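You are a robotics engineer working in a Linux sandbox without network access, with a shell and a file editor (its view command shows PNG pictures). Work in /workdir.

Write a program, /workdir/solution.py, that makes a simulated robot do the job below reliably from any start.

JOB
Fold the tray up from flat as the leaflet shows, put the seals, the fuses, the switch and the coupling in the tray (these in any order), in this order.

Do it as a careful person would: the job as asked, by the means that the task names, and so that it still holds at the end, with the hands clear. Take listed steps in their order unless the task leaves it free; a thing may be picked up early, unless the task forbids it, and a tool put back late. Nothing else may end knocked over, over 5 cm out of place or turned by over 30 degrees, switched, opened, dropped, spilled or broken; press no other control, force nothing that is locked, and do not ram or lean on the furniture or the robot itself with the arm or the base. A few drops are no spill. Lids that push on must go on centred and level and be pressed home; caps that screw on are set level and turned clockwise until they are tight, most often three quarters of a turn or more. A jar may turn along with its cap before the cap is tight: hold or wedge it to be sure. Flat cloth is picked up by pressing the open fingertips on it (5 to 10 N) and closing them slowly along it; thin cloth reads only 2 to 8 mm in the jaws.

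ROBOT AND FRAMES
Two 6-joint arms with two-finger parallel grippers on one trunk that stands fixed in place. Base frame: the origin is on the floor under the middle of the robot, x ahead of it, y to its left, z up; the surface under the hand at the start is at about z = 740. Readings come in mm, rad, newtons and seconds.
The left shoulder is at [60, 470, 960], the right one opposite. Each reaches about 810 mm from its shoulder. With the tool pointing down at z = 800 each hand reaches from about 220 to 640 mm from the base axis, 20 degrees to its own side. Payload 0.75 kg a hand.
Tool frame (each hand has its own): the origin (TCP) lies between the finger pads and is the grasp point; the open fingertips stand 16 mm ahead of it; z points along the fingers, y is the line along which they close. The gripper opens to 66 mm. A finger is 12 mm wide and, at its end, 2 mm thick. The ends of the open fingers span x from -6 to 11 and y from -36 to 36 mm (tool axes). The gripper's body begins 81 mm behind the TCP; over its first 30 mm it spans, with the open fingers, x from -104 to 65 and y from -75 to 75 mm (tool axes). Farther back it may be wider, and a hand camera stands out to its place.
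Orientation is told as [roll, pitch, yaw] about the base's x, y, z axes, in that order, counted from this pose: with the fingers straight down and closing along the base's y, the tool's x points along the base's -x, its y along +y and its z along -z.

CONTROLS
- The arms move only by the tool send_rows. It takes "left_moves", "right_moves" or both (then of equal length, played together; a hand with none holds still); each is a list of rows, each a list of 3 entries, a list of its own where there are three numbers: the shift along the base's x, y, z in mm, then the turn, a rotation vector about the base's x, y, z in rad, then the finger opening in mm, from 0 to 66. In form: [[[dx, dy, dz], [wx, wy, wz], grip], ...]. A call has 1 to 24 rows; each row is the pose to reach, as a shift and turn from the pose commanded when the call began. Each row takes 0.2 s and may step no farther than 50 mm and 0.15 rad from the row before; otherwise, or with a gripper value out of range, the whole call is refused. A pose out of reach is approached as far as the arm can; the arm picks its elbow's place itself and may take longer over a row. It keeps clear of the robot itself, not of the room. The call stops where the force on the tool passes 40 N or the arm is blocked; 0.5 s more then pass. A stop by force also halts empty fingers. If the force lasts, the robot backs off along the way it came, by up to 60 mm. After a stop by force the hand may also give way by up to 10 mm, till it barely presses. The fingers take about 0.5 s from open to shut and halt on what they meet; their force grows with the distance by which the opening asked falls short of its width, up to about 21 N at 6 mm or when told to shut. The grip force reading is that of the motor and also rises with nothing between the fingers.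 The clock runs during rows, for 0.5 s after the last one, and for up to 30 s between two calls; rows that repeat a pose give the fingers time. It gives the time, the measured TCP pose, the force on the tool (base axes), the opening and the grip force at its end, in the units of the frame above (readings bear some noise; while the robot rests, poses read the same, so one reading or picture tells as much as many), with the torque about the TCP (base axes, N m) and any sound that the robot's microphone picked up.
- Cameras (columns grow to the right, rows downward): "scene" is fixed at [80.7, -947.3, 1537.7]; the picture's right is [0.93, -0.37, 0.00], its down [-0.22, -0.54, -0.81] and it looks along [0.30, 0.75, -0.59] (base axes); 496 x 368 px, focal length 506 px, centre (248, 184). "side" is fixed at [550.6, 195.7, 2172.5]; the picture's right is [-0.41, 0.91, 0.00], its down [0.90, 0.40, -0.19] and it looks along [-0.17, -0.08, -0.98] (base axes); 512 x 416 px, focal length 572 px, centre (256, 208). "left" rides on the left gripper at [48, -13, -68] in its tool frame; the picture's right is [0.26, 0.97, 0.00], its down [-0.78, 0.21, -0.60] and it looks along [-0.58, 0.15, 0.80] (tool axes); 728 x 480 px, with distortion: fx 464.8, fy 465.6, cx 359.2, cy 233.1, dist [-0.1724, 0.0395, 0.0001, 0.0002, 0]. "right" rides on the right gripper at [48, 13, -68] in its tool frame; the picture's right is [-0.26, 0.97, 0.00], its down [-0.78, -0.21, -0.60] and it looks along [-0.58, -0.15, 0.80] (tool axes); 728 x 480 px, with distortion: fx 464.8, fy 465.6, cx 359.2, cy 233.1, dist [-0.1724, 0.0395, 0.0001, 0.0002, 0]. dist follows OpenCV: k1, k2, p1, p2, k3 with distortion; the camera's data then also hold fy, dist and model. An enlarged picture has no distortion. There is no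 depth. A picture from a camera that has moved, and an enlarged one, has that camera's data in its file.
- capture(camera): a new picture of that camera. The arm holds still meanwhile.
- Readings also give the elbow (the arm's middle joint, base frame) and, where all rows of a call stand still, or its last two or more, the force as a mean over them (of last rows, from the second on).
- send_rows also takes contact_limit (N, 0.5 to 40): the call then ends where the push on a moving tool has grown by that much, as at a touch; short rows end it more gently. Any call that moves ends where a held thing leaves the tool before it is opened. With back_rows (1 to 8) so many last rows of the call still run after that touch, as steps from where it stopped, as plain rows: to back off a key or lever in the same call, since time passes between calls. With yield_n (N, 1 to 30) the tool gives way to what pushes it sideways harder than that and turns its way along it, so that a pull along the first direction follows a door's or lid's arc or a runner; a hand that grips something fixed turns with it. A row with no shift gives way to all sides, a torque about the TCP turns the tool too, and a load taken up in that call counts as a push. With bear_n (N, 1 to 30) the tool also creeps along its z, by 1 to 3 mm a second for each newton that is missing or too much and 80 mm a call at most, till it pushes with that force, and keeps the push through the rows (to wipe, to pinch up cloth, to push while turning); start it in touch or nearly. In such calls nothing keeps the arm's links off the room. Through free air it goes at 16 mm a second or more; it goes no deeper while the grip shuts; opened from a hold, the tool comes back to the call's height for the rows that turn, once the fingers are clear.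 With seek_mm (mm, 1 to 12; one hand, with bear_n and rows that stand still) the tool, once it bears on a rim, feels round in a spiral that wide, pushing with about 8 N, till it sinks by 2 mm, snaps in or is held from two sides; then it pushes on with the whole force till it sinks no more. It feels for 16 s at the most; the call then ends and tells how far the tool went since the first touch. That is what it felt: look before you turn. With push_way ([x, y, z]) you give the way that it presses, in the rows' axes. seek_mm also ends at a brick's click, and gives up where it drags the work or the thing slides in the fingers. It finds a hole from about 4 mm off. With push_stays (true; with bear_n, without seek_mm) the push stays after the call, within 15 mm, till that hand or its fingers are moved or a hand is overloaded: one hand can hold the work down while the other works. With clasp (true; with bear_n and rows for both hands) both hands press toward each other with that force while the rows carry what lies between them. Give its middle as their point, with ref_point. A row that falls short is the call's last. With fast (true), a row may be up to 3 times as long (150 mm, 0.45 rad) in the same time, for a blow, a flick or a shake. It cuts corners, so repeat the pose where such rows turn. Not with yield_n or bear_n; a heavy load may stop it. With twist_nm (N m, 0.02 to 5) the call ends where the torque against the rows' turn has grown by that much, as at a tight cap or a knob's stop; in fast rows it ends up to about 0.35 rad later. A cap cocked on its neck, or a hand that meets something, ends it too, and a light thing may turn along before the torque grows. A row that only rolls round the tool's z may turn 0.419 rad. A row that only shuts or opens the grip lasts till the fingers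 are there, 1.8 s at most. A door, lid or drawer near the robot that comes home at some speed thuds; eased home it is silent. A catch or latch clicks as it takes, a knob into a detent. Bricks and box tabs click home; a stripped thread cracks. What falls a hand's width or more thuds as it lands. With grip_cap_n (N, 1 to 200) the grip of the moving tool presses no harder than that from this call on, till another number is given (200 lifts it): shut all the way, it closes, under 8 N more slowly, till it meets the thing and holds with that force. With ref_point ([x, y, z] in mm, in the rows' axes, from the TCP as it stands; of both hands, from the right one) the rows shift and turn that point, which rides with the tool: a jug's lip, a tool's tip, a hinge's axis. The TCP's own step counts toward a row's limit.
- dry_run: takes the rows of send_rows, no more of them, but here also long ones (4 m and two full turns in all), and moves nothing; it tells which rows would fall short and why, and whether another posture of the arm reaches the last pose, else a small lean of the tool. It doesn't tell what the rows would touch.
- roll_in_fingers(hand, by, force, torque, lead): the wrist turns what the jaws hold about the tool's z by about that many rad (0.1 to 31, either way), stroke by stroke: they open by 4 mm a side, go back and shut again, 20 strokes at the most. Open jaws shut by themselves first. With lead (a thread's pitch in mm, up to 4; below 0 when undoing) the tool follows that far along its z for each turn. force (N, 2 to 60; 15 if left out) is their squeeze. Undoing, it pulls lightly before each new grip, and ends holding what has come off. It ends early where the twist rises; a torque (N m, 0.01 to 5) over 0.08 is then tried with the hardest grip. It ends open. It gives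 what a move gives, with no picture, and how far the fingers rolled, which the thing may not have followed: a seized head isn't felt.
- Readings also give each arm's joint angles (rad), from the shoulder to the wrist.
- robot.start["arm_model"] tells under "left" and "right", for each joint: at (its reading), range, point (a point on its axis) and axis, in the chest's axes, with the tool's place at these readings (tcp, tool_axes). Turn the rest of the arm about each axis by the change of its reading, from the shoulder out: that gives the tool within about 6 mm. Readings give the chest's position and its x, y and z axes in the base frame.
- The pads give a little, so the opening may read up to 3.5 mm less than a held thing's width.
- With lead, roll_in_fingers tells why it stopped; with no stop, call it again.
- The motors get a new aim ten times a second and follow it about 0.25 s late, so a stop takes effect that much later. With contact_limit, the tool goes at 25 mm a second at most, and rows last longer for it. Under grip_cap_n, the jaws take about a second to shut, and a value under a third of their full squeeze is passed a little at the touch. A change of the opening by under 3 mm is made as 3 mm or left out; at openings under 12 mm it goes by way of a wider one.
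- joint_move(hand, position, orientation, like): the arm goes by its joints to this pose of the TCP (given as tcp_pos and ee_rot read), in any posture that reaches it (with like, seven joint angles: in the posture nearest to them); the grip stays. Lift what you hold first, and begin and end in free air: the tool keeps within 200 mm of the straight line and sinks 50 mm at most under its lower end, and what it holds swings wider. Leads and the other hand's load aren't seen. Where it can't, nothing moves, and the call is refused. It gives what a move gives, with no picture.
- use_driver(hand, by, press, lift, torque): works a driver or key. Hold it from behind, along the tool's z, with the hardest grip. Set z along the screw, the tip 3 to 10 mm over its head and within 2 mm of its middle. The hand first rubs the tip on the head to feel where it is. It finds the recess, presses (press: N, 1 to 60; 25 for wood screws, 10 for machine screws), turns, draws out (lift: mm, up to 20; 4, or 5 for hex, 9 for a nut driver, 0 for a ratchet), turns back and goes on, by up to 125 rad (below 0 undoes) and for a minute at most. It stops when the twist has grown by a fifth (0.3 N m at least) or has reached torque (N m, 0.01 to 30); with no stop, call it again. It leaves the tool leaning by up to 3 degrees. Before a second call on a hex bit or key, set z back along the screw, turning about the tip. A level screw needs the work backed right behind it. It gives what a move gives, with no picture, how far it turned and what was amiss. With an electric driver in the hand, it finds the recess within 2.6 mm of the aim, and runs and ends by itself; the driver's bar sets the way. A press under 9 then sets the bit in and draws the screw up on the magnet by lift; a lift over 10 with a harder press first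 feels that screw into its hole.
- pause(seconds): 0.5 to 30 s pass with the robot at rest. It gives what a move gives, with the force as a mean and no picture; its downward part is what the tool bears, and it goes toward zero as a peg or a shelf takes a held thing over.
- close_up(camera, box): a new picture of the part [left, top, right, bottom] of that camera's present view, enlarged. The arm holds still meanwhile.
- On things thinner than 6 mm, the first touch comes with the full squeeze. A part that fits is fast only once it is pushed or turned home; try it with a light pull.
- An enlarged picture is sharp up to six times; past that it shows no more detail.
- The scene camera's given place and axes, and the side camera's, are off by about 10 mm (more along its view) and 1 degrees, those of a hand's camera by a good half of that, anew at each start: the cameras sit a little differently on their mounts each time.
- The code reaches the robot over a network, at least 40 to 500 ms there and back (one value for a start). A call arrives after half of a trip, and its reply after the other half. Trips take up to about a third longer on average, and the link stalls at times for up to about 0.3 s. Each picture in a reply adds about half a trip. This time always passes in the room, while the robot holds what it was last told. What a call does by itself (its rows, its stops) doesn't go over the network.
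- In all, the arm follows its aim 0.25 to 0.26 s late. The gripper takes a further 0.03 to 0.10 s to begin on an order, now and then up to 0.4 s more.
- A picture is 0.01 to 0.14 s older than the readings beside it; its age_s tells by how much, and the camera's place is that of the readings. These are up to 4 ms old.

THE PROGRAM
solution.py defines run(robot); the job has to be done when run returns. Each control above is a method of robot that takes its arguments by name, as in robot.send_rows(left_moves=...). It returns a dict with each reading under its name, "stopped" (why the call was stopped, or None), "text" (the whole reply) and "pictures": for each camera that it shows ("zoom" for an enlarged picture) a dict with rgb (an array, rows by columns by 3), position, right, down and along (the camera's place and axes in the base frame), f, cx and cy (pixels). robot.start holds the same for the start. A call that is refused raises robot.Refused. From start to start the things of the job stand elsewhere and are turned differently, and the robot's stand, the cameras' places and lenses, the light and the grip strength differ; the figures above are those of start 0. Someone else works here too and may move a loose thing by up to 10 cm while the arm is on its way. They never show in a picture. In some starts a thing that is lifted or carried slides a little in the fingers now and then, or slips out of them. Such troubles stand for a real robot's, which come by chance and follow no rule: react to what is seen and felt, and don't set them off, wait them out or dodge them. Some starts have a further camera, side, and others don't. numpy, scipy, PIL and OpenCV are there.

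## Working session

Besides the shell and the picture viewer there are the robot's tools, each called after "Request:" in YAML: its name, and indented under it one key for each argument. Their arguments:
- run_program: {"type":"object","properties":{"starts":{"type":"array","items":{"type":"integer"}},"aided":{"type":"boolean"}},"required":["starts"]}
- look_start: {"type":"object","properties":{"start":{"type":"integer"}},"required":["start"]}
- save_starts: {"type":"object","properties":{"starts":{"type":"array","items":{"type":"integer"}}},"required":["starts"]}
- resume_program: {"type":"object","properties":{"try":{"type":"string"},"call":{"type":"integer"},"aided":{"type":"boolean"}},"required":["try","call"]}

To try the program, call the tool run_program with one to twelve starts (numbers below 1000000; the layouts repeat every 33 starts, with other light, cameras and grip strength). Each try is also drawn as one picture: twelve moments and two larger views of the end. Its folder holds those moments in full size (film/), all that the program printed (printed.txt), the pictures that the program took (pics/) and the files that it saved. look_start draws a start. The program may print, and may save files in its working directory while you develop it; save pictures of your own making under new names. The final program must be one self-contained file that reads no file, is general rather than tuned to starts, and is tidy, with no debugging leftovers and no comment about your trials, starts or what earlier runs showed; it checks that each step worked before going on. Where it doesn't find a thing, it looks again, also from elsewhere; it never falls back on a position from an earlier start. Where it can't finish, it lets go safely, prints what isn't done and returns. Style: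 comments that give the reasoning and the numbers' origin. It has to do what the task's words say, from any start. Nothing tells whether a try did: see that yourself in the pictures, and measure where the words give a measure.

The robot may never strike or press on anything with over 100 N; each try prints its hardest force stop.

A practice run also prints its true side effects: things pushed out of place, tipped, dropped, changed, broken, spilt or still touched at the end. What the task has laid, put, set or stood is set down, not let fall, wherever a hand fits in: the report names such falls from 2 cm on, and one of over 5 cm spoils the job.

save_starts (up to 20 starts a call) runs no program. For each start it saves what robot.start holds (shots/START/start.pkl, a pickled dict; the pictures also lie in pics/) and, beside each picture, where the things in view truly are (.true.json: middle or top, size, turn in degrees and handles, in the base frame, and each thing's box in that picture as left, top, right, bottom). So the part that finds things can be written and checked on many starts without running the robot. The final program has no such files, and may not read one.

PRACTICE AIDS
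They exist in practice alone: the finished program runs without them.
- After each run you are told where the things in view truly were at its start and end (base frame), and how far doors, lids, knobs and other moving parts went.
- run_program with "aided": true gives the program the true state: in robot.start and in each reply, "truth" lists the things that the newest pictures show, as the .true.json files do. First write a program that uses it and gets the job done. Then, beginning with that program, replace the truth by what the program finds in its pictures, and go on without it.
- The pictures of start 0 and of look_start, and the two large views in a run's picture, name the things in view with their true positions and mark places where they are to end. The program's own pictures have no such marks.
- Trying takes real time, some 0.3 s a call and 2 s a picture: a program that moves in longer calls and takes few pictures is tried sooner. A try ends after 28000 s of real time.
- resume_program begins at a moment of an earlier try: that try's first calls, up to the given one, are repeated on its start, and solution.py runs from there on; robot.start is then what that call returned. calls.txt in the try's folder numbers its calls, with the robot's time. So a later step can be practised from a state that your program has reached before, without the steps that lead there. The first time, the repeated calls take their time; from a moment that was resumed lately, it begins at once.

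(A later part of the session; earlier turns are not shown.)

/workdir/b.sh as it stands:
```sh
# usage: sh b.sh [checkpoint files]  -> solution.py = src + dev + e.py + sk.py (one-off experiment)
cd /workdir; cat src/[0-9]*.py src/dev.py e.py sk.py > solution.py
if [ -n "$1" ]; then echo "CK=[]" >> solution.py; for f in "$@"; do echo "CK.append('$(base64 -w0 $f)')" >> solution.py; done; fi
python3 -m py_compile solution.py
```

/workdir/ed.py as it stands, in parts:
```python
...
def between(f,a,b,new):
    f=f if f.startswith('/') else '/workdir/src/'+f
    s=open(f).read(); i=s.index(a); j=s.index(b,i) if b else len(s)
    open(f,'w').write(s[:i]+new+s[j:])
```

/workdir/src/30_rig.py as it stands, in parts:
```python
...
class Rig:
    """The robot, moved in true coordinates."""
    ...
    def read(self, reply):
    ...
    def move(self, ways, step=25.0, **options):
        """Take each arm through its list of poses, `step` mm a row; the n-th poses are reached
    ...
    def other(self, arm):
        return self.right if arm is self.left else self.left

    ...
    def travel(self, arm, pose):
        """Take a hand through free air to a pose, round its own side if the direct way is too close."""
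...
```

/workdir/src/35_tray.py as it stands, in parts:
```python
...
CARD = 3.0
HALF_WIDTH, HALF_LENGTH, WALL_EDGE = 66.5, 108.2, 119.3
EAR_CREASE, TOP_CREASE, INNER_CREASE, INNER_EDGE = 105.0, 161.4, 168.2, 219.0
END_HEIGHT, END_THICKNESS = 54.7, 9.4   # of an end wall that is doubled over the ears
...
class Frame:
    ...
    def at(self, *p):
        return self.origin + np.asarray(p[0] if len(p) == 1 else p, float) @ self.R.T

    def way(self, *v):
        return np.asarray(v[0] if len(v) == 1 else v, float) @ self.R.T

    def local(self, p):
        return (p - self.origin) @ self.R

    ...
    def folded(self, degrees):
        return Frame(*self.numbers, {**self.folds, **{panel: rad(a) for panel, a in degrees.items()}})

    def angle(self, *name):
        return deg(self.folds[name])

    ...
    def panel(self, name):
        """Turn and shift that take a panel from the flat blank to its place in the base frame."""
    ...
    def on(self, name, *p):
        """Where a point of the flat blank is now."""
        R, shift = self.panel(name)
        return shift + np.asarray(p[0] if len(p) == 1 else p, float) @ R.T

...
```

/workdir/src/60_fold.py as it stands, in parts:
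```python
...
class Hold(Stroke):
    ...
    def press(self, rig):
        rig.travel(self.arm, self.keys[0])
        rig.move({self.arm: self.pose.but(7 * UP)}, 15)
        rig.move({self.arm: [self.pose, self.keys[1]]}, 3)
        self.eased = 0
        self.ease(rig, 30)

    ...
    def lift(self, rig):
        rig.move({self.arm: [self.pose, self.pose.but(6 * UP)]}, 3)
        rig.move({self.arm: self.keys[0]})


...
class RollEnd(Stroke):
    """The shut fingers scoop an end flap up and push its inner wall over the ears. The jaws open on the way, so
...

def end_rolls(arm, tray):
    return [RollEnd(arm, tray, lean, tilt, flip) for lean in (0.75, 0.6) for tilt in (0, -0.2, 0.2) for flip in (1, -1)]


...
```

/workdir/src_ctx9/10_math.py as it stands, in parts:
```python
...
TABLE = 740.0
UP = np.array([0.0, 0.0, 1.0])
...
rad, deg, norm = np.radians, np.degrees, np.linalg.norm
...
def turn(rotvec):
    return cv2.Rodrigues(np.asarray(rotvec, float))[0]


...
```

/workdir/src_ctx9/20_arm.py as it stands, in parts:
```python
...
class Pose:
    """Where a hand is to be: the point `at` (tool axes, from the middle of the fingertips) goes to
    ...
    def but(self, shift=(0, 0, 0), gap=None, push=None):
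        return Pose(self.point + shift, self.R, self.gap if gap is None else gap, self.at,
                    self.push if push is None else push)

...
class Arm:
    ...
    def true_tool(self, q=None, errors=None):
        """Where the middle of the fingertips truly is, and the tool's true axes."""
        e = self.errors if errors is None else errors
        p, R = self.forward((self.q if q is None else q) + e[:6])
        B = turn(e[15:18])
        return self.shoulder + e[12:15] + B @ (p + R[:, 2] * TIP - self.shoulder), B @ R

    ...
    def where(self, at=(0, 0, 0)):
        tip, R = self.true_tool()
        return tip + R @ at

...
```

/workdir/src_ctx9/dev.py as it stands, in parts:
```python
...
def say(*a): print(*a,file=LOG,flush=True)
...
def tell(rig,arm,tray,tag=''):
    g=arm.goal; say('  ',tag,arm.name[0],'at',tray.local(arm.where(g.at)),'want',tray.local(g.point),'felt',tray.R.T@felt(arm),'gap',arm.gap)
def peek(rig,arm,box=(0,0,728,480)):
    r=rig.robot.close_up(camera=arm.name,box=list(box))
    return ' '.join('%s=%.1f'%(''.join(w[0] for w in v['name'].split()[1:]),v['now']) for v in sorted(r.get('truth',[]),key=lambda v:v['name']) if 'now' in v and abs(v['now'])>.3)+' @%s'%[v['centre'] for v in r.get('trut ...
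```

```bash
cd /workdir && cat src/65_plan.py e.py src/dev.py; sed -n '/class RollEnd/,/^def end_rolls/p' src_ctx9/60_fold.py | sed -n 1,30p
```

```text
# ---------------------------------------------------------------- what to fold next

# Degrees from which a panel counts as started (a finger gets at it), as standing, as turned in.
STARTED, STANDING, TURNED = 7.0, 79.0, 62.0


class Step:
    """A planned step: its strokes, their score, and the tray that it should leave behind."""

    def __init__(self, name, work, choice, after):
        self.name, self.work, (self.score, self.strokes), self.after = name, work, choice, after

    def do(self, rig):
        self.work(self.strokes[0], rig, *self.strokes[1:])


def best(steps):
    return max(steps, key=lambda step: step.score, default=Step("go on", None, (-np.inf, None), None))


def stands(tray, side):
    """Turning the ears in lets a wall sink back a little; the end walls set that right."""
    return tray.angle("wall", side) > (65 if max(tray.angle("ear", side, end) for end in SIGNS) > 45 else STANDING)


def handles(arm, tray, motion, sides=SIGNS):
    """Grips on the standing walls, or else on the ears that are started."""
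    walls = [side for side in sides if stands(tray, side)]
    ears = [side for side in sides if tray.angle("wall", side) < STARTED < tray.angle("ear", side, arm.side)]
    return ([grip for side in walls for grip in wall_grips(arm, tray, side, motion)]
            or [grip for side in ears for grip in ear_grips(arm, tray, side, motion)])


def plan_slide(rig, tray, place):
    after = Frame(*place.numbers, tray.folds)
    # A blank that is held by an ear is lifted there, so that the fingertips don't scrape along the bench.
    lift = 1 if any(stands(tray, side) for side in SIGNS) else 14
    return best(Step("slide the tray within reach", drag, rig.choose(handles(arm, tray, dragging(tray, after, lift))), after)
                for arm in rig.arms)


def plan_wall_tip(rig, tray, side):
    wall, steps = ("wall", side), []
    motion = tipping(tray, wall, 52)
    for arm in rig.arms:
        grips, other = handles(arm, tray, motion, [-side]), rig.other(arm)
        if grips:
            pins = floor_holds(other, tray, 88 * side, (-10, 20, 50, 80), tipped_points(tray, wall, motion))
            steps.append(Step("lift a long wall", tip_up, rig.choose(grips, pins), tray.folded({wall: 22})))
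    return best(steps)


def plan_wall_push(rig, tray, side):
    wall, steps = ("wall", side), []
    # A started ear has to be straightened by the hand at its own end; if both are, the first hand does only that.
    needed = [arm for arm in rig.arms if bent_in(tray, side, arm.side)]
    bend = 157 if len(needed) < 2 else 96
    pushes, pins = ((88,), (-30, -10, 10)) if needed else ((45, 70, 92), (10, 30, 50))
    card = tray.card_points([{wall: a} for a in (90, (90 + bend) / 2, bend)])
    for arm in needed or rig.arms:
        # On the way the end walls bend the ears outward.
        ears = {("ear", side, end): -30 for end in SIGNS} if bend > 100 else {("ear", side, arm.side): -5}
        choice = rig.choose(wall_pushes(arm, tray, side, pushes, bend), floor_holds(rig.other(arm), tray, -12 * side, pins, card))
        steps.append(Step("stand a long wall up", PushWall.work, choice, tray.folded({wall: kept(bend), **ears})))
    return best(steps)


def plan_ear_turn(rig, tray, arm, side):
    pins = floor_holds(rig.other(arm), tray, 0, (10, 40, 70), tray.card_points())
    return Step("turn an ear in", turn_ear, rig.choose(ear_turns(arm, tray, side, 153), pins), tray.folded({("ear", side, arm.side): 80}))


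def plan_end(rig, tray, arm):
    end, other = arm.side, rig.other(arm)
    outer = "outer", end
    if tray.angle(*outer) < STARTED:
        motion = tipping(tray, outer, 38)
        pins = floor_holds(arm, tray, 0, [135], tipped_points(tray, outer, motion))
        return Step("lift an end wall", tip_up, rig.choose(handles(other, tray, motion), pins), tray.folded({outer: 16}))
    if tray.shut(end):
        return Step("press an end wall home", PressEnd.work, rig.choose(end_presses(arm, tray)), tray.folded(end_folds(end, HOME)))
    pins = floor_holds(other, tray, 0, (10, 40, 60), tray.card_points())
    return Step("roll an end wall over the ears", RollEnd.work, rig.choose(end_rolls(arm, tray), pins), tray.folded(end_folds(end, CAUGHT)))


def near(tray, place):
    return norm(tray.origin - place.origin) < 22 and abs(tray.yaw - place.yaw) < rad(7)


def plan_first_wall(rig, tray, place):
    """While the blank is flat, only a started ear gives a hold: to slide it to its place, and to tip it."""
    def by_ear(tray):
        if near(tray, place):
            return best(plan_wall_tip(rig, tray, side) for side in SIGNS)
        return plan_slide(rig, tray, place)
    direct = by_ear(tray)
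    if direct.strokes:
        return direct
    starts = []
    for arm, side in itertools.product(rig.arms, SIGNS):
        if tray.angle("ear", side, arm.side) < STARTED:
            step = Step("lift an ear", StartEar.work, rig.choose(ear_starts(arm, tray, side)), tray.folded({("ear", side, arm.side): 12}))
            if step.strokes:
                step.score = min(step.score, by_ear(step.after).score)
                starts.append(step)
    return best([direct] + [step for step in starts if step.score > -np.inf])


def plan_fold(rig, tray, place):
    """The next step in the leaflet's order: long walls, ears, end walls. None when the tray is done."""
    walls = [side for side in SIGNS if not stands(tray, side)]
    lifted = [side for side in walls if tray.angle("wall", side) > STARTED]
    arms = [arm for arm in rig.arms if not tray.shut(arm.side) or tray.angle("top", arm.side) < HOME - 4]
    ears = [(arm, side) for arm in arms for side in SIGNS if tray.angle("ear", side, arm.side) < TURNED]
    if len(walls) == 2 and not lifted:
        return plan_first_wall(rig, tray, place)
    if not (walls or arms):
        return None

    def plan(tray):
        if walls:
            return plan_wall_push(rig, tray, lifted[0]) if lifted else plan_wall_tip(rig, tray, walls[0])
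        return plan_ear_turn(rig, tray, *ears[0]) if ears else plan_end(rig, tray, arms[0])
    step = plan(tray)
    # A tray that has strayed is slid back if the step has much more room there.
    if step.score < 0 and plan(Frame(*place.numbers, tray.folds)).score > step.score + 12:
        return best([step, plan_slide(rig, tray, place)])
    return step


def forecast(rig, tray, place):
    """All the steps that fold the tray if each goes as planned, up to one that can't be done."""
    steps = []
    while tray and len(steps) < 20:
        step = plan_fold(rig, tray, place)
        steps += [step] if step else []
        tray = step.after if step and step.strokes else None
    return steps

import builtins
def print(*a,**k): builtins.print(*a,**k) if k else say("PRINT",*a)
def fr(f): return (f.numbers,f.folds)
def unfr(t): return Frame(*t[0],t[1])
class Stop(Exception): pass
J=[]
def aided(): return 'tray' in TRUTH and J[0].gauge is not None
def gauged():
    t=true_tray(); a,b=J[0].gauge; R=rot_z(a[2]-b[2]); p=vec(*a[:2],0)+R@(t.origin*(1,1,0)-vec(*b[:2],0))
    return true_folds(Frame(p[0],p[1],t.yaw+a[2]-b[2]))
def diff(t,true):
    d=t.numbers-true.numbers
    return 'err %.1f %.1f %.1f '%(d[0],d[1],deg(d[2]))+' '.join('%s true %.0f'%(short(n),deg(true.folds[n])) for n in t.folds if abs(t.folds[n]-true.folds[n])>rad(7))
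track0,calibrate0,do0,gh0,ch0=track,calibrate,Step.do,Grip.holds,Carry.holds
def track(views,guesses):
    t,share=track0(views,guesses); true=gauged() if aided() else None; b=guesses[-1]
    keep('look%d'%J[0].rig.robot.n,views,before=fr(b),after=fr(guesses[0]),true=true and fr(true),step='x',got=fr(t))
    say('    %.0f %.0f %.0f'%(*t.numbers[:2],deg(t.yaw)),' '.join('%s=%.0f'%(short(n),deg(a)) for n,a in t.folds.items() if abs(a-b.folds[n])>rad(4)),'| %.2f'%share,diff(t,true) if true and (norm(t.origin-true.origin)>2 or max(abs(t.folds[n]-true.folds[n]) for n in t.folds)>rad(7)) else ''); return t,share
def calibrate(arms,sightings,tray):
    r=calibrate0(arms,sightings,tray); keep('cal%d'%J[0].rig.robot.n,[x.view for x in sightings]); say('cal',len(sightings),'worst %.2f %.1f'%(max(x.miss for x in sightings),r[1]),'err %.1f'%max(abs(a.errors/ERROR_SIZES).max() for a in arms))
    if 'tray' in TRUTH: J[0].gauge=r[0].numbers,true_tray().numbers; say('  gauge',r[0].numbers-true_tray().numbers)
    return r
def do(step,rig): say('%d'%rig.robot.n,step.name,step.strokes[0].arm.name[0],'%.0f'%step.score); do0(step,rig)
Step.do=do
def logged(f):
    def g(s):
        r=f(s)
        if not r: say('   no hold at call',J[0].rig.robot.n,'gap',s.arm.gap)
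        return r
    return g
Grip.holds,Carry.holds=logged(gh0),logged(ch0)
ca0,ar0=came_along,EarGrip.arrive
def came_along(before,now,point):
    spots = BENCH_MAP[norm(BENCH_MAP - point, axis=-1) < 55]
    was = before.sample(before.votes(before.card), before.pixels(spots))
    say('    along %.2f stayed %.2f'%tuple(was @ now.sample(now.votes(now.card), view.pixels(spots))/(was@was) for view in (before, now))); return ca0(before,now,point)
def arrive(s,rig):
    z=s.pose.point[2]; ar0(s,rig); say('    touch %.1f, at %.1f'%(s.pose.point[2]-z,s.arm.where(s.pose.at)[2]-s.pose.point[2]))
EarGrip.arrive=arrive
pw0=Pull.work
def pull(s,rig): say('   pull',s.arm.name[0],s.part.base.round(),'to',s.spot.round(),'z',s.start.R[:,2]); pw0(s,rig)
Pull.work=pull
class Dev(Job):
    UNTIL=None; gauge=None
    def survey(s):
        if 'CK' in globals(): return s.restore(min((pickle.loads(base64.b64decode(c)) for c in CK),key=lambda d:sum(norm(a.q-x['goal_q']) for a,x in zip(s.rig.arms,d['arms']))+1e-3*abs(d.get('t',0)-s.rig.robot.start['t'])))
        Job.survey(s); L=s.rig.room.leaflet
        say('blank',state(s.tray),'leaflet',L[0][:2],'%.0f'%deg(np.arctan2(L[1][0,0],-L[1][1,0])),'spots',len(s.bench),'place %.0f'%s.place.origin[0])
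        for p in s.parts:
            if p.base is None or p.name in TRUTH and norm(p.base[:2]-TRUTH[p.name]['centre'][:2])>18+10*(p.name=='switch'): say('  BAD',p.name,p.base)
    def overview(s,again=False):
        v=Job.overview(s,again); keep('survey%d'%s.rig.robot.n,v); say('   overview',again); return v
    def fold_further(s): s.begin(); Job.fold_further(s)
    def pack(s,p): s.begin(); Job.pack(s,p)
    def begin(s):
        r=s.rig; n=r.robot.n
        if s.UNTIL is not None:
            s.UNTIL-=1
            if s.UNTIL<0: raise Stop
        d=dict(n=n,t=r.robot.t,arms=[dict(errors=a.errors,white=a.white,aim=a.aim,goal_q=a.goal_q,lag=a.lag,goal=vars(a.goal)) for a in r.arms],tray=fr(s.tray),place=fr(s.place),bench=s.bench,leaflet=r.room.leaflet,
               parts=[vars(p) for p in s.parts],packed=[p.name for p in s.packed],gauge=s.gauge,truth=dict(TRUTH),clicked=s.clicked,pressed=s.pressed)
        pickle.dump(d,open('ck%d.pk'%n,'wb'))
    def restore(s,d):
        r=s.rig; r.robot.n=d['n']
        for a,x in zip(r.arms,d['arms']):
            vars(a).update(x); a.goal=Pose((0,0,0),np.eye(3)); vars(a.goal).update(x['goal'])
        s.tray,s.place,s.bench,r.room.leaflet,s.gauge=unfr(d['tray']),unfr(d['place']),d['bench'],d['leaflet'],d['gauge']; TRUTH.update(d['truth'])
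        s.clicked={e:bool(c) for e,c in d['clicked'].items()}; s.pressed=d.get('pressed') or {e:int(s.tray.shut(e)) for e in SIGNS}
        for p,x in zip(s.parts,d['parts']): vars(p).update(x)
        s.packed=[p for p in s.parts if p.name in d['packed']]; s.note_room()
    def move_part(s,part,*a):
        n,b=s.rig.robot.n,part.base
        try: Job.move_part(s,part,*a)
        finally: say('%d move'%n,part.name,b.round(),'->',part.base.round())
run0=run
def run(robot):
    global Job0
    job=Dev(Counter(robot,0)); J.append(job); t0=time.time()
    if 'setup' in globals(): setup(job)
    try: job.do()
    except Failed as e: say('FAILED',e)
    except Stop: pass
    say('undone',job.undone(),'calls',job.rig.robot.n,'t %.0f real %.0f'%(job.rig.robot.t,time.time()-t0))


import pickle,time,base64
np.set_printoptions(precision=1,suppress=True,linewidth=170)
LOG=open('log.txt','w')
def say(*a): print(*a,file=LOG,flush=True)
TRUTH={}
def truth_of(r):
    for t in r.get('truth',[]) or []: TRUTH[t['name']]=t
def true_tray():
    t=TRUTH; c=t['tray']['centre']; return Frame(c[0],c[1],wrap(rad(t['tray']['yaw']+90),np.pi))
def true_folds(tray,T=None):
    f={}; T=T or TRUTH
    for s,a in((1,'back'),(-1,'front')):
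        f['wall',s]=T.get(f'tray {a} wall',{}).get('now',0)
        for e,b in((1,'left'),(-1,'right')):
            f['ear',s,e]=T.get(f'tray {b} {a} ear',{}).get('now',0)
            for k,n in(('outer','outer wall'),('top','wall top'),('inner','inner wall')): f[k,e]=T.get(f'tray {b} {n}',{}).get('now',0)
    return tray.folded(f)
def short(name): return name[0][0]+''.join('+' if s>0 else '-' for s in name[1:])
def state(tray): return '%.1f %.1f %.1f '%(*tray.numbers[:2],deg(tray.yaw))+' '.join('%s=%.0f'%(short(n),deg(a)) for n,a in tray.folds.items() if abs(a)>.02)
class Counter:
    def __init__(s,r,n): s.r=r; s.n=n; s.t=0; s.start=r.start; s.Refused=r.Refused; truth_of(r.start)
    def __getattr__(s,k):
        f=getattr(s.r,k)
        def g(**kw):
            s.n+=1; r=f(**kw); truth_of(r); s.t=r.get("t",s.t)
            F=[norm(r.get(h+'_wrist_force',0)) for h in('left','right')]
            if max(F)>33: say('   force call',s.n,'%.0f %.0f'%tuple(F))
            if r.get('stopped'): say('   !! STOP call',s.n,k,r['stopped'])
            for l in r['text'].split('\n'):
                if "short" in l or "heard" in l or "out of reach" in l: say('   !! call',s.n,l[:200])
            return r
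        return g
def pack(v): return dict(data={k:(cv2.imencode('.png',x)[1] if k=='rgb' else x) for k,x in v.data.items()},arm=v.arm.name,q=v.q,errors=v.arm.errors,white=v.arm.white)
def unpack(d,arms=None):
    a=arms[d['arm']] if arms else Arm(d['arm']); a.q,a.errors,a.white=d['q'],d['errors'],d['white']
    return View({**d['data'],'rgb':cv2.imdecode(d['data']['rgb'],1)},a,a.q)
def keep(name,views,**more): pickle.dump(dict(views=[pack(v) for v in views],truth=dict(TRUTH),**more),open(name+'.vw','wb'))
def felt(arm):
    "force that the hand puts on things, from how far the joints lie behind their aims"
    q=arm.q; lo,hi=arm.slack(q); tau=(arm.aim-q-(lo+hi)/2)*STIFFNESS; w=1/((hi-lo)/2*STIFFNESS)
    pts=np.array([p+R@(arm.goal.at+TIP*UP) for p,R in map(arm.forward,q+np.vstack([np.zeros(6),1e-5*np.eye(6)]))]); J=(pts[1:]-pts[0])/1e-5
    return np.linalg.lstsq(J*w[:,None],tau*w,rcond=None)[0]
def tell(rig,arm,tray,tag=''):
    g=arm.goal; say('  ',tag,arm.name[0],'at',tray.local(arm.where(g.at)),'want',tray.local(g.point),'felt',tray.R.T@felt(arm),'gap',arm.gap)
def peek(rig,arm,box=(0,0,728,480)):
    r=rig.robot.close_up(camera=arm.name,box=list(box))
    return ' '.join('%s=%.1f'%(''.join(w[0] for w in v['name'].split()[1:]),v['now']) for v in sorted(r.get('truth',[]),key=lambda v:v['name']) if 'now' in v and abs(v['now'])>.3)+' @%s'%[v['centre'] for v in r.get('truth',[]) if v['name']=='tray']
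class RollEnd(Stroke):
    """The shut fingers scoop an end flap up and push its inner wall over the ears. The jaws open on the way, so
    that one finger backs the outer wall while the other takes the inner wall down, and close to click it home."""

    WIDE = 47.0  # the opening at which both fingers first touch
    LOW = 13.0   # the tabs scrape over the floor at the end, and jam unless they are pushed from this low
    TOP, THICK = 54.7, 9.4  # the height and thickness of the doubled wall

    def __init__(self, arm, tray, lean, tilt, flip):
        self.arm, self.tray, self.lean, self.tilt, self.flip = arm, tray, lean, tilt, flip
        self.home = Pose(self.pose(270).tip, self.hand(0))
        # The way in, and the slope of the inner wall from which the roll then goes on.
        if tray.shut(arm.side):
            self.way_in, self.start = [self.home.but(70 * UP, 36), self.home.but(gap=36)], 270
        elif tray.angle("top", arm.side) + tray.angle("inner", arm.side) > 45:
            self.way_in, self.start = self.astride(), 179
        else:
            entry = Pose(tray.at(0, (INNER_EDGE + 14) * arm.side, 8), self.hand(lean), 0, (4, 0, 0))
            self.way_in, self.start = [entry.but(80 * UP), entry, self.pose(5)], 10
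        self.keys = self.way_in[:2] + [self.pose(a) for a in (10, 60, 100, 150, 210, 270) if a >= self.start]
        self.cost = 20 * abs(tilt) + 20 * (0.75 - lean)

    def hand(self, lean):
        return turn(self.tray.way(0, self.tilt, 0)) @ self.tray.hand((0, -self.arm.side * np.sin(lean), -np.cos(lean)), (self.flip, 0, 0))

    def astride(self):
        """A flap that has sprung back half curled is taken between the open jaws."""
        end, R = self.arm.side, self.hand(0.6)
        middle = (self.tray.on(("outer", end), 0, TOP_CREASE * end, 0) + self.tray.on(("inner", end), 0, INNER_EDGE * end, 0)) / 2
        return [Pose(middle + R[:, 2] * (TABLE + z - middle[2]) / R[2, 2], R, 66, (4, 0, 0)) for z in (125, 45)]
```

```bash
cd /workdir && cat ed.py && python3 - <<'EOF'
from ed import *
import re
p='src/60_fold.py'
s=open(p).read()
a=s.index('class RollEnd(Stroke):'); b=s.index('def end_rolls(')
new='''class RollEnd(Stroke):
    """The shut fingers scoop an end flap up and push its inner wall over the ears. The jaws open on the way, so
    that one finger backs the outer wall while the tip of the other takes the inner wall down, and then close on both."""

    WIDE = 47.0  # the opening at which both fingers first touch
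    LOW = 12.0   # the tabs scrape over the floor at the end, and jam unless they are pushed from this low
    DOWN = 8.0   # N: the outer pad rubs down the outer wall while the jaws close

    def __init__(self, arm, tray, lean, tilt, flip):
        self.arm, self.tray, self.lean, self.tilt, self.flip = arm, tray, lean, tilt, flip
        # The way in, and the slope of the inner wall from which the roll then goes on.
        if tray.angle("top", arm.side) + tray.angle("inner", arm.side) > 45:
            self.way_in, self.start = self.astride(), 179
        else:
            entry = Pose(tray.at(0, (INNER_EDGE + 14) * arm.side, 8), self.hand(lean), 0, (4, 0, 0))
            self.way_in, self.start = [entry.but(80 * UP), entry, self.pose(5)], 10
        self.keys = (self.way_in[:2] + [self.pose(a) for a in (10, 60, 100, 150, 210, 270) if a >= self.start]
                     + [self.pinch(rad(20), self.LOW)])
        self.cost = 20 * abs(tilt) + 20 * (0.75 - lean)

    def hand(self, lean):
        return turn(self.tray.way(0, self.tilt, 0)) @ self.tray.hand((0, -self.arm.side * np.sin(lean), -np.cos(lean)), (self.flip, 0, 0))

    def astride(self):
        """A flap that has sprung back half curled is taken between the open jaws."""
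        end, R = self.arm.side, self.hand(0.6)
        middle = (self.tray.on(("outer", end), 0, TOP_CREASE * end, 0) + self.tray.on(("inner", end), 0, INNER_EDGE * end, 0)) / 2
        return [Pose(middle + R[:, 2] * (TABLE + z - middle[2]) / R[2, 2], R, 66, (4, 0, 0)) for z in (125, 45)]

    def pose(self, slope):
        """The pose at which the inner wall has turned this far from flat: 270 degrees is home."""
        end = self.arm.side
        outer = min(0.88 * slope, 90)  # till it stands, the outer wall leaves the other two creases an eighth of the bend
        curl = slope - outer
        top = np.clip(curl - 13, curl / 2, 99)  # the top crease gives first, till the top lies on the ears
        tray = self.tray.folded({("outer", end): outer, ("top", end): top, ("inner", end): curl - top})
        point = tray.on(("inner", end), 0, (INNER_CREASE + np.interp(curl, (60, 150), (33, 43))) * end, 0)
        point[2] = max(point[2], TABLE + self.LOW)
        lean = np.interp(curl, (60, 90, 110, 125), (self.lean, 0.38, 0.1, 0))
        across = HALF_LENGTH + 1 - end * self.tray.local(point)[1]
        gap = across / np.cos(lean) if curl > 60 else np.interp(slope, (55, 85), (0, self.WIDE))
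        R = self.hand(lean)
        # It takes 1 N to raise the outer wall and 3 N to curl the rest; once both fingers touch, only their rubbing is left.
        push = (tray.panel(("inner", end))[0][:, 2] * np.interp(slope, (15, 40, 95, 115, 150, 180), (0, 1, 1, 3, 3, 0))
                - UP * np.interp(slope, (150, 180, 230), (0, 3, self.DOWN)))
        return Pose(point, R, gap, (4, -np.sign(R[:, 1] @ self.tray.way(0, end, 0)) * gap / 2, 0), push)

    def pinch(self, lean, height):
        """The shut jaws sit astride the doubled wall, their tips at this height, and lean inward about its top."""
        end, depth = self.arm.side, END_HEIGHT - height
        R = self.hand(-lean)
        gap = END_THICKNESS * np.cos(lean) + (depth + END_THICKNESS * np.sin(lean)) * np.tan(lean)
        outer = np.sign(R[:, 1] @ self.tray.way(0, end, 0))
        return Pose(self.tray.at(0, (HALF_LENGTH + 1.1) * end, END_HEIGHT), R, 0, (4, outer * gap / 2, -depth), -self.DOWN * UP)

    def work(self, rig, hold):
        arm = self.arm
        hold.press(rig)
        rig.travel(arm, self.keys[0])
        rig.move({arm: self.way_in[1:]}, 12)
        rig.move({arm: [self.pose(s) for s in range(self.start, 136, 5)] or arm.goal}, 12, grip_cap_n=200)
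        clicks = rig.clicks
        with contextlib.suppress(Slipped):   # the robot may take the closing fold for a thing that slips out
            rig.move({arm: [self.pose(s) for s in range(max(self.start, 144), 271, 7)] + [self.pinch(0, self.LOW)] * 3}, 30)
        hold.lift(rig)
        # The tabs now stand over their slots. Leaning the jaws levers them down.
        rig.move({arm: [arm.goal] * 3}, grip_cap_n=12)
        height = self.tray.local(arm.where())[2]
        for lean in (4, 8, 12, 16, 20) * (arm.gap < 18):
            if rig.clicks < clicks + 2:
                rig.move({arm: self.pinch(rad(lean), height)}, 4)
        # Only the widest opening lets go of a flap that springs back.
        open_ = Pose(*arm.true_tool(), 66)
        rig.move({arm: [open_] * 5})
        rig.move({arm: open_.but(80 * UP)}, 15)


'''
open(p,'w').write(s[:a]+new+s[b:])
EOF
cat > sk.py <<'EOF'
def setup(job):
    job.UNTIL=1
    def roll(self, rig, hold):
        arm = self.arm; other=hold.arm
        def show(t): tell(rig,arm,self.tray,t); say('       F %.0f %.0f'%(arm.force,other.force),' '.join(x for x in peek(rig,arm).split() if x[0] not in 'r'))
        hold.press(rig)
        rig.travel(arm, self.keys[0])
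        rig.move({arm: self.way_in[1:]}, 12)
        rig.move({arm: [self.pose(s) for s in range(self.start, 136, 5)] or arm.goal}, 12, grip_cap_n=200); show('135')
        clicks=rig.clicks
        with contextlib.suppress(Slipped):
            rig.move({arm: [self.pose(s) for s in range(max(self.start, 144), 271, 7)] + [self.pinch(0, self.LOW)] * 3}, 30)
        show('closed')
        hold.lift(rig); show('lifted')
        rig.move({arm: [arm.goal] * 3}, grip_cap_n=12)
        height = self.tray.local(arm.where())[2]
        for lean in (4, 8, 12, 16, 20) * (arm.gap < 18):
            if rig.clicks < clicks + 2:
                rig.move({arm: self.pinch(rad(lean), height)}, 4); show(lean)
        open_ = Pose(*arm.true_tool(), 66)
        rig.move({arm: [open_] * 5}); show('open')
        raise Stop
    RollEnd.work=roll
EOF
sh b.sh runs/069_start37/ck428.pk; cat last.sh
```

```text
def sub(f,*pairs):
    f=f if f.startswith('/') else '/workdir/src/'+f
    s=open(f).read()
    for a,b in zip(pairs[::2],pairs[1::2]):
        assert a in s,(f,a[:70]); s=s.replace(a,b)
    open(f,'w').write(s)
def between(f,a,b,new):
    f=f if f.startswith('/') else '/workdir/src/'+f
    s=open(f).read(); i=s.index(a); j=s.index(b,i) if b else len(s)
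    open(f,'w').write(s[:i]+new+s[j:])
cd /workdir; n=$(ls -d runs/*/ | tail -1 | cut -c6-8); for d in runs/${1:-$n}_*/; do echo "== $d"; cut -c1-170 $d/log.txt; done
```

Request:
resume_program:
  try: "069_start37"
  call: 428
  aided: true

```text
start 37: the program ran to its end; ended at 987 s after 20 calls; force stops 0; side effects: none; picture: runs/071_start37/film.png
truly, at the start (base frame, mm): tray middle [385.0, -5.0, 741.0], turned -56.0 degrees; seals middle [366.0, 302.0, 751.0], turned -14.0 degrees; tray inside top [389.0, -3.0, 743.0], turned -56.0 degrees; fuses middle [564.0, -266.0, 750.0], turned 93.0 degrees; switch middle [551.0, 65.0, 752.0], turned -91.0 degrees; coupling middle [360.0, -326.0, 755.0], turned -6.0 degrees; tray right front ear middle [384.0, -168.0, 741.0], turned to 0.0 degrees (shut 90.0, open 0.0); tray right outer wall middle [461.0, -117.0, 741.0], turned to 0.0 degrees (shut 90.0, open 0.0); tray right wall top middle [478.0, -142.0, 741.0], turned to 0.0 degrees (shut 90.0, open 0.0); tray right inner wall middle [494.0, -166.0, 741.0], turned to 0.0 degrees (shut 90.0, open 0.0); tray left outer wall middle [310.0, 107.0, 741.0], turned to 0.0 degrees (shut 90.0, open 0.0); tray front wall middle [308.0, -57.0, 741.0], turned to 0.0 degrees (shut 90.0, open 0.0); tray left wall top middle [293.0, 132.0, 741.0], turned to 0.0 degrees (shut 90.0, open 0.0); tray left back ear middle [386.0, 158.0, 741.0], turned to 0.0 degrees (shut 90.0, open 0.0); tray left inner wall middle [277.0, 156.0, 741.0], turned to 0.0 degrees (shut 90.0, open 0.0); tray left front ear middle [234.0, 55.0, 741.0], turned to 0.0 degrees (shut 90.0, open 0.0)
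truly, at the end (base frame, mm): tray middle [417.0, -19.0, 741.0], turned -81.0 degrees; seals middle [286.0, 374.0, 751.0], turned 0.0 degrees; tray inside top [421.0, -19.0, 743.0], turned -81.0 degrees; fuses middle [564.0, -266.0, 750.0], turned 93.0 degrees; switch middle [515.0, 379.0, 752.0], turned 180.0 degrees; coupling middle [286.0, -316.0, 755.0], turned -8.0 degrees; tray left outer wall middle [400.0, 88.0, 768.0], turned to 89.6 degrees (shut 90.0, open 0.0); tray left inner wall middle [401.0, 81.0, 770.0], turned to 100.0 degrees (shut 90.0, open 0.0); tray left wall top middle [400.0, 85.0, 795.0], turned to 79.1 degrees (shut 90.0, open 0.0); tray left front ear middle [362.0, 79.0, 768.0], turned to 89.6 degrees (shut 90.0, open 0.0); tray left back ear middle [438.0, 91.0, 768.0], turned to 89.6 degrees (shut 90.0, open 0.0); tray front wall middle [350.0, -30.0, 768.0], turned to 87.4 degrees (shut 90.0, open 0.0); tray back wall middle [484.0, -9.0, 768.0], turned to 87.4 degrees (shut 90.0, open 0.0); tray right front ear middle [396.0, -134.0, 768.0], turned to 79.1 degrees (shut 90.0, open 0.0); tray right back ear middle [472.0, -122.0, 768.0], turned to 79.3 degrees (shut 90.0, open 0.0); tray right outer wall middle [438.0, -153.0, 742.0], turned to 0.0 degrees (shut 90.0, open 0.0)
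truly, parts that move: tray right front ear turns from 90 (shut) to 0 (open) degrees: 0 at the start, 0 to 79.4 on the way, 79.1 at the end; tray right outer wall turns from 90 (shut) to 0 (open) degrees: 0 at the start, 0 to 0.2 on the way, 0 at the end; tray right wall top turns from 90 (shut) to 0 (open) degrees: 0 at the start, 0 to 0 on the way, 0 at the end; tray right inner wall turns from 90 (shut) to 0 (open) degrees: 0 at the start, 0 to 0 on the way, -0 at the end; tray left outer wall turns from 90 (shut) to 0 (open) degrees: 0 at the start, 0 to 91 on the way, 89.6 at the end; tray front wall turns from 90 (shut) to 0 (open) degrees: 0 at the start, 0 to 87.8 on the way, 87.4 at the end; tray left wall top turns from 90 (shut) to 0 (open) degrees: 0 at the start, -7.7 to 79.4 on the way, 79.1 at the end; tray left back ear turns from 90 (shut) to 0 (open) degrees: 0 at the start, 0 to 94.2 on the way, 89.6 at the end
```

```bash
cd /workdir && sh last.sh
```

```text
== runs/071_start37/
428 roll an end wall over the ears l 5
   135 l at [-1.1 82.9 83.4] want [ 0.  82.3 84.9] felt [ 2.2 -7.2 -7.6] gap 47.6
       F 14 27 bw=81.9 fw=83.5 lbe=94.2 lfe=95.4 liw=12.5 low=91.0 lwt=30.0 @[[413.0, -11.0, 741.0]]
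   closed l at [ -2.3 107.6  53.4] want [  0.  109.3  54.7] felt [-0.7  4.9  0.6] gap 8.3
       F 18 28 bw=86.4 fw=86.4 lbe=89.6 lfe=89.6 liw=109.4 low=89.9 lwt=70.7 @[[413.0, -11.0, 741.0]]
   lifted l at [ -2.1 108.3  53.6] want [  0.  109.3  54.7] felt [-1.1  5.1  1.9] gap 8.3
       F 14 7 bw=86.4 fw=86.4 lbe=89.6 lfe=89.6 liw=109.1 low=89.9 lwt=71.0 @[[413.0, -10.0, 742.0]]
   4 l at [ -1.2 109.9  54.3] want [  0.  109.3  54.7] felt [-1.2  2.2 -3.4] gap 8.8
       F 19 8 bw=86.4 fw=86.4 lbe=90.0 lfe=90.0 liw=103.5 low=90.5 lwt=76.9 @[[413.0, -7.0, 741.0]]
   !! call 445 heard: click, click
   8 l at [ -1.1 108.9  54.4] want [  0.  109.3  54.7] felt [-1.9  3.7 -0.7] gap 9.9
       F 21 7 bw=86.4 fw=86.4 lbe=90.0 lfe=90.0 liw=101.0 low=90.5 lwt=79.4 @[[413.0, -7.0, 741.0]]
   open l at [  3.7 104.8  12.2] want [  2.9 107.1  10.1] felt [-0.1 -1.6  5.7] gap 65.8
       F 6 7 bw=87.4 fw=87.4 lbe=89.6 lfe=89.6 liw=100.0 low=89.6 lwt=79.1 @[[417.0, -19.0, 741.0]]
undone ['fold the tray', 'put the switch in the tray', 'put the seals in the tray', 'put the fuses in the tray', 'put the coupling in the tray'] calls 448 t 987 real 66
```

```bash
cd /workdir && python3 - <<'EOF'
from ed import *
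between('60_fold.py','class RollEnd(Stroke):','def end_rolls(','''class RollEnd(Stroke):
    """The shut fingers scoop an end flap up and push its inner wall over the ears. The jaws open on the way, so
    that one finger backs the outer wall while the tip of the other takes the inner wall down, and then close on both."""

    WIDE = 47.0  # the opening at which both fingers first touch
    LOW = 12.0   # the tabs scrape over the floor at the end, and jam unless they are pushed from this low
    DOWN = 8.0   # N: the outer pad rubs down the outer wall while the jaws close

    def __init__(self, arm, tray, lean, tilt, flip):
        self.arm, self.tray, self.lean, self.tilt, self.flip = arm, tray, lean, tilt, flip
        end = arm.side
        outer, curl = tray.angle("outer", end), tray.angle("top", end) + tray.angle("inner", end)
        # The flap's way, as pairs of the outer wall's angle and the curl of the other two creases (180 is home).
        if curl > 45:
            # A flap that has sprung back half curled is taken between the open jaws.
            first = self.pose(outer, curl)
            entry = Pose(first.point + 14 * UP, first.R, 66, (4, 33 * np.sign(first.at[1]), 0))
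            curl = min(curl + 12, 160)
            self.scoop, self.closing = [], [(angle, curl) for angle in np.linspace(outer, 90, 5)]
        else:
            # Till it stands, the outer wall leaves the other two creases an eighth of the bend.
            entry, curl = Pose(tray.at(0, (INNER_EDGE + 14) * end, 8), self.hand(lean), 0, (4, 0, 0)), 47
            self.scoop, self.closing = [(angle, angle / 7.3) for angle in np.linspace(4, 90, 21)] + [(90, c) for c in range(17, 48, 5)], []
        self.closing += [(90, c) for c in np.arange(curl + 7, 181, 7)]
        self.keys = ([entry.but(80 * UP), entry] + [self.pose(*angles) for angles in self.scoop[1::9] + self.closing[::7]]
                     + [self.pinch(rad(lean), self.LOW) for lean in (0, 20)])
        self.cost = 20 * abs(tilt) + 20 * (0.75 - lean)

    def hand(self, lean):
        return turn(self.tray.way(0, self.tilt, 0)) @ self.tray.hand((0, -self.arm.side * np.sin(lean), -np.cos(lean)), (self.flip, 0, 0))

    def pose(self, outer, curl):
        end, slope = self.arm.side, outer + curl
        top = np.clip(curl - 13, curl / 2, 99)  # the top crease gives first, till the top lies on the ears
        tray = self.tray.folded({("outer", end): outer, ("top", end): top, ("inner", end): curl - top})
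        point = tray.on(("inner", end), 0, (INNER_CREASE + np.interp(curl, (60, 150), (33, 43))) * end, 0)
        point[2] = max(point[2], TABLE + self.LOW * (curl > 90))
        lean = min(self.lean, np.interp(curl, (60, 90, 110, 125), (self.lean, 0.38, 0.1, 0)) + rad(90 - outer))
        across = 1 + (point - tray.at(0, HALF_LENGTH * end, CARD / 2)) @ tray.panel(("outer", end))[0][:, 2]
        gap = across / np.sin(rad(outer) + lean) if curl > 60 else np.interp(slope, (55, 85), (0, self.WIDE))
        R = self.hand(lean)
        # It takes 1 N to raise the outer wall and 3 N to curl the rest; once both fingers touch, only their rubbing is left.
        push = (tray.panel(("inner", end))[0][:, 2] * np.interp(slope, (15, 40, 95, 115, 150, 180), (0, 1, 1, 3, 3, 0))
                - UP * np.interp(slope, (150, 180, 230), (0, 3, self.DOWN)))
        return Pose(point, R, gap, (4, -np.sign(R[:, 1] @ self.tray.way(0, end, 0)) * gap / 2, 0), push)

    def pinch(self, lean, height):
        """The shut jaws sit astride the doubled wall, their tips at this height, and lean inward about its top."""
        end, depth = self.arm.side, END_HEIGHT - height
        R = self.hand(-lean)
        gap = END_THICKNESS * np.cos(lean) + (depth + END_THICKNESS * np.sin(lean)) * np.tan(lean)
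        outer = np.sign(R[:, 1] @ self.tray.way(0, end, 0))
        return Pose(self.tray.at(0, (HALF_LENGTH + 1.1) * end, END_HEIGHT), R, 0, (4, outer * gap / 2, -depth), -self.DOWN * UP)

    def work(self, rig, hold):
        arm = self.arm
        hold.press(rig)
        rig.travel(arm, self.keys[0])
        rig.move({arm: [self.keys[1]] + [self.pose(*angles) for angles in self.scoop]}, 12, grip_cap_n=200)
        clicks = rig.clicks
        # In one call: between two, the robot would take the closing fold for a thing that slips out.
        rig.move({arm: [self.pose(*angles) for angles in self.closing] + [self.pinch(0, self.LOW)] * 3}, 30)
        hold.lift(rig)
        # The tabs now stand over their slots. Leaning the jaws levers them down.
        rig.move({arm: [arm.goal] * 3}, grip_cap_n=12)
        height = self.tray.local(arm.where())[2]
        for lean in (4, 8, 12, 16, 20) * (arm.gap < 18):
            if rig.clicks < clicks + 2:
                rig.move({arm: self.pinch(rad(lean), height)}, 4)
        # Only the widest opening lets go of a flap that springs back; the hand rises as the inner finger swings down.
        slack = Pose(*arm.true_tool())
        rig.move({arm: [slack] * 2 + [slack.but(4 * UP, 30)] + [slack.but(10 * UP, 66)] * 4})
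        rig.move({arm: slack.but(80 * UP, 66)}, 15)


''')
EOF
cat > sk.py <<'EOF'
def setup(job):
    job.UNTIL=2
    mv=Rig.move
    def move(rig,ways,step=25.0,**o):
        mv(rig,ways,step,**o)
        import sys
        if sys._getframe(1).f_locals.get('self').__class__ in (RollEnd,PressEnd):
            arm=list(ways)[0]; tell(rig,arm,job.tray,rig.robot.n); say('       F %.0f %.0f'%(arm.force,rig.other(arm).force),' '.join(x for x in peek(rig,arm).split() if x[0] not in 'r' and 'e=' not in x))
    Rig.move=move
EOF
ls runs/069_start37/*.pk; sh b.sh runs/069_start37/ck456.pk; python3 mock.py 3 q | tail -5
```

```text
runs/069_start37/ck200.pk
runs/069_start37/ck233.pk
runs/069_start37/ck284.pk
runs/069_start37/ck314.pk
runs/069_start37/ck343.pk
runs/069_start37/ck373.pk
runs/069_start37/ck401.pk
runs/069_start37/ck428.pk
runs/069_start37/ck456.pk
runs/069_start37/ck477.pk
3 mock ok: calls 37 t 64
```

Request:
resume_program:
  try: "069_start37"
  call: 456
  aided: true

```text
start 37: the program ran to its end; ended at 1087 s after 49 calls; force stops 0; side effects: none; picture: runs/072_start37/film.png
truly, at the start (base frame, mm): tray middle [385.0, -5.0, 741.0], turned -56.0 degrees; seals middle [366.0, 302.0, 751.0], turned -14.0 degrees; tray inside top [389.0, -3.0, 743.0], turned -56.0 degrees; fuses middle [564.0, -266.0, 750.0], turned 93.0 degrees; switch middle [551.0, 65.0, 752.0], turned -91.0 degrees; coupling middle [360.0, -326.0, 755.0], turned -6.0 degrees; tray right front ear middle [384.0, -168.0, 741.0], turned to 0.0 degrees (shut 90.0, open 0.0); tray right outer wall middle [461.0, -117.0, 741.0], turned to 0.0 degrees (shut 90.0, open 0.0); tray right wall top middle [478.0, -142.0, 741.0], turned to 0.0 degrees (shut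 90.0, open 0.0); tray right inner wall middle [494.0, -166.0, 741.0], turned to 0.0 degrees (shut 90.0, open 0.0); tray left outer wall middle [310.0, 107.0, 741.0], turned to 0.0 degrees (shut 90.0, open 0.0); tray front wall middle [308.0, -57.0, 741.0], turned to 0.0 degrees (shut 90.0, open 0.0); tray left wall top middle [293.0, 132.0, 741.0], turned to 0.0 degrees (shut 90.0, open 0.0); tray left back ear middle [386.0, 158.0, 741.0], turned to 0.0 degrees (shut 90.0, open 0.0); tray left inner wall middle [277.0, 156.0, 741.0], turned to 0.0 degrees (shut 90.0, open 0.0); tray left front ear middle [234.0, 55.0, 741.0], turned to 0.0 degrees (shut 90.0, open 0.0)
truly, at the end (base frame, mm): tray middle [420.0, -13.0, 741.0], turned -81.0 degrees; seals middle [286.0, 374.0, 751.0], turned 0.0 degrees; tray inside top [424.0, -13.0, 743.0], turned -81.0 degrees; fuses middle [564.0, -266.0, 750.0], turned 93.0 degrees; switch middle [515.0, 379.0, 752.0], turned 180.0 degrees; coupling middle [286.0, -316.0, 755.0], turned -8.0 degrees; tray right inner wall middle [450.0, -205.0, 742.0], turned to 0.0 degrees (shut 90.0, open 0.0); tray right front ear middle [400.0, -128.0, 767.0], turned to 78.9 degrees (shut 90.0, open 0.0); tray right wall top middle [446.0, -176.0, 742.0], turned to -0.0 degrees (shut 90.0, open 0.0); tray left wall top middle [404.0, 91.0, 795.0], turned to 89.9 degrees (shut 90.0, open 0.0); tray right outer wall middle [441.0, -147.0, 742.0], turned to 0.5 degrees (shut 90.0, open 0.0); tray left front ear middle [367.0, 85.0, 767.0], turned to 89.6 degrees (shut 90.0, open 0.0); tray left outer wall middle [404.0, 94.0, 768.0], turned to 89.5 degrees (shut 90.0, open 0.0); tray left inner wall middle [405.0, 87.0, 768.0], turned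 to 89.3 degrees (shut 90.0, open 0.0); tray left back ear middle [441.0, 97.0, 768.0], turned to 89.6 degrees (shut 90.0, open 0.0); tray right back ear middle [475.0, -116.0, 768.0], turned to 79.2 degrees (shut 90.0, open 0.0)
truly, parts that move: tray right front ear turns from 90 (shut) to 0 (open) degrees: 0 at the start, 0 to 79.4 on the way, 78.9 at the end; tray right outer wall turns from 90 (shut) to 0 (open) degrees: 0 at the start, 0 to 0.8 on the way, 0.5 at the end; tray right wall top turns from 90 (shut) to 0 (open) degrees: 0 at the start, 0 to 0 on the way, -0 at the end; tray right inner wall turns from 90 (shut) to 0 (open) degrees: 0 at the start, 0 to 0 on the way, 0 at the end; tray left outer wall turns from 90 (shut) to 0 (open) degrees: 0 at the start, 0 to 90.9 on the way, 89.5 at the end; tray front wall turns from 90 (shut) to 0 (open) degrees: 0 at the start, 0 to 89.7 on the way, 89.6 at the end; tray left wall top turns from 90 (shut) to 0 (open) degrees: 0 at the start, -9 to 98 on the way, 89.9 at the end; tray left back ear turns from 90 (shut) to 0 (open) degrees: 0 at the start, 0 to 93.8 on the way, 89.6 at the end
```

```bash
cd /workdir && sh last.sh
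```

```text
== runs/072_start37/
456 roll an end wall over the ears l 4
   461 l at [ -0.9 105.5  77.3] want [  0.  104.9  78.1] felt [ 3.  -7.  -4.4] gap 66.0
       F 5 28 bw=86.3 fw=86.4 liw=60.2 low=50.5 lwt=40.9 @[[414.0, -9.0, 741.0]]
   463 l at [ -3.1 110.1  47.2] want [ -0.  109.3  54.7] felt [-1.   4.1  4.1] gap 8.3
       F 21 27 bw=87.9 fw=89.7 liw=109.6 low=90.0 lwt=70.5 @[[414.0, -9.0, 741.0]]
   467 l at [ -0.8 112.5  47.7] want [ -0.  109.3  54.7] felt [-1.6  2.4  3.5] gap 8.6
       F 13 9 bw=87.9 fw=89.7 liw=109.4 low=90.0 lwt=70.7 @[[416.0, -6.0, 742.0]]
   469 l at [  0.2 111.3  55.1] want [ -0.  109.3  54.7] felt [-0.1 -1.4 -7.3] gap 8.8
       F 26 8 bw=87.9 fw=89.7 liw=108.2 low=90.5 lwt=71.9 @[[417.0, -5.0, 741.0]]
   471 l at [  0.7 109.3  55.9] want [ -0.  109.3  54.7] felt [  0.7  -1.5 -10.8] gap 10.1
       F 23 9 bw=87.9 fw=89.7 liw=107.8 low=90.5 lwt=72.3 @[[417.0, -6.0, 741.0]]
   473 l at [  0.8 109.2  57. ] want [ -0.  109.3  54.7] felt [-0.9  0.7 -3. ] gap 13.5
       F 27 9 bw=87.9 fw=89.7 liw=107.7 low=90.5 lwt=72.4 @[[417.0, -6.0, 741.0]]
   475 l at [  1.3 108.2  58.4] want [ -0.  109.3  54.7] felt [ 0.9 -1.6 -5.8] gap 16.9
       F 29 8 bw=87.9 fw=89.7 liw=107.3 low=90.5 lwt=72.7 @[[418.0, -7.0, 741.0]]
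   477 l at [  1.4 108.   59.9] want [ -0.  109.3  54.7] felt [ 0.1 -0.9  1.1] gap 19.5
       F 30 8 bw=87.9 fw=89.7 liw=107.0 low=90.5 lwt=73.0 @[[418.0, -7.0, 741.0]]
   479 l at [  5.9 110.7  20.6] want [  5.3 111.1  18.2] felt [ 0.3 -0.4  0. ] gap 66.0
       F 9 7 bw=87.8 fw=89.6 liw=105.4 low=89.7 lwt=73.5 @[[420.0, -13.0, 741.0]]
   481 l at [  5.5 111.4  89. ] want [  5.3 111.1  88.2] felt [-0.9  1.2 11.1] gap 66.0
       F 8 7 bw=87.8 fw=89.6 liw=105.4 low=89.7 lwt=73.5 @[[420.0, -13.0, 741.0]]
    418 -13 9 o+=90 t+=85 i+=94 e++=90 | 0.94 err -0.2 -0.5 0.1 t+ true 74 i+ true 105
488 press an end wall home l 20
   490 l at [ -1.8 103.4  63.8] want [ -0.  104.2  65.2] felt [  1.5  -2.5 -13.1] gap 0.0
       F 7 6 bw=87.8 fw=89.6 liw=105.4 low=89.7 lwt=73.5 @[[420.0, -13.0, 741.0]]
   !! call 495 heard: click, click
   495 l at [ -0.  103.2  57.1] want [ -0.  104.2  57.2] felt [ -0.8   0.8 -24.4] gap 0.0
       F 30 4 bw=87.9 fw=89.6 liw=90.3 low=89.6 lwt=90.2 @[[420.0, -13.0, 742.0]]
   497 l at [ -0.5 103.4  67.6] want [ -0.  104.2  65.2] felt [-1.6  1.5 11.4] gap 0.0
       F 7 5 bw=87.9 fw=89.6 liw=89.3 low=89.5 lwt=89.9 @[[420.0, -13.0, 741.0]]
   499 l at [  0.5 106.7 127.1] want [ -0.  104.2 127.2] felt [-2.9  5.  19.1] gap 0.0
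       F 7 5 bw=87.9 fw=89.6 liw=89.3 low=89.5 lwt=89.9 @[[420.0, -13.0, 741.0]]
    418 -13 9 t+=85 i+=94 | 0.95 
undone ['fold the tray', 'put the switch in the tray', 'put the seals in the tray', 'put the fuses in the tray', 'put the coupling in the tray'] calls 505 t 1087 real 132
```

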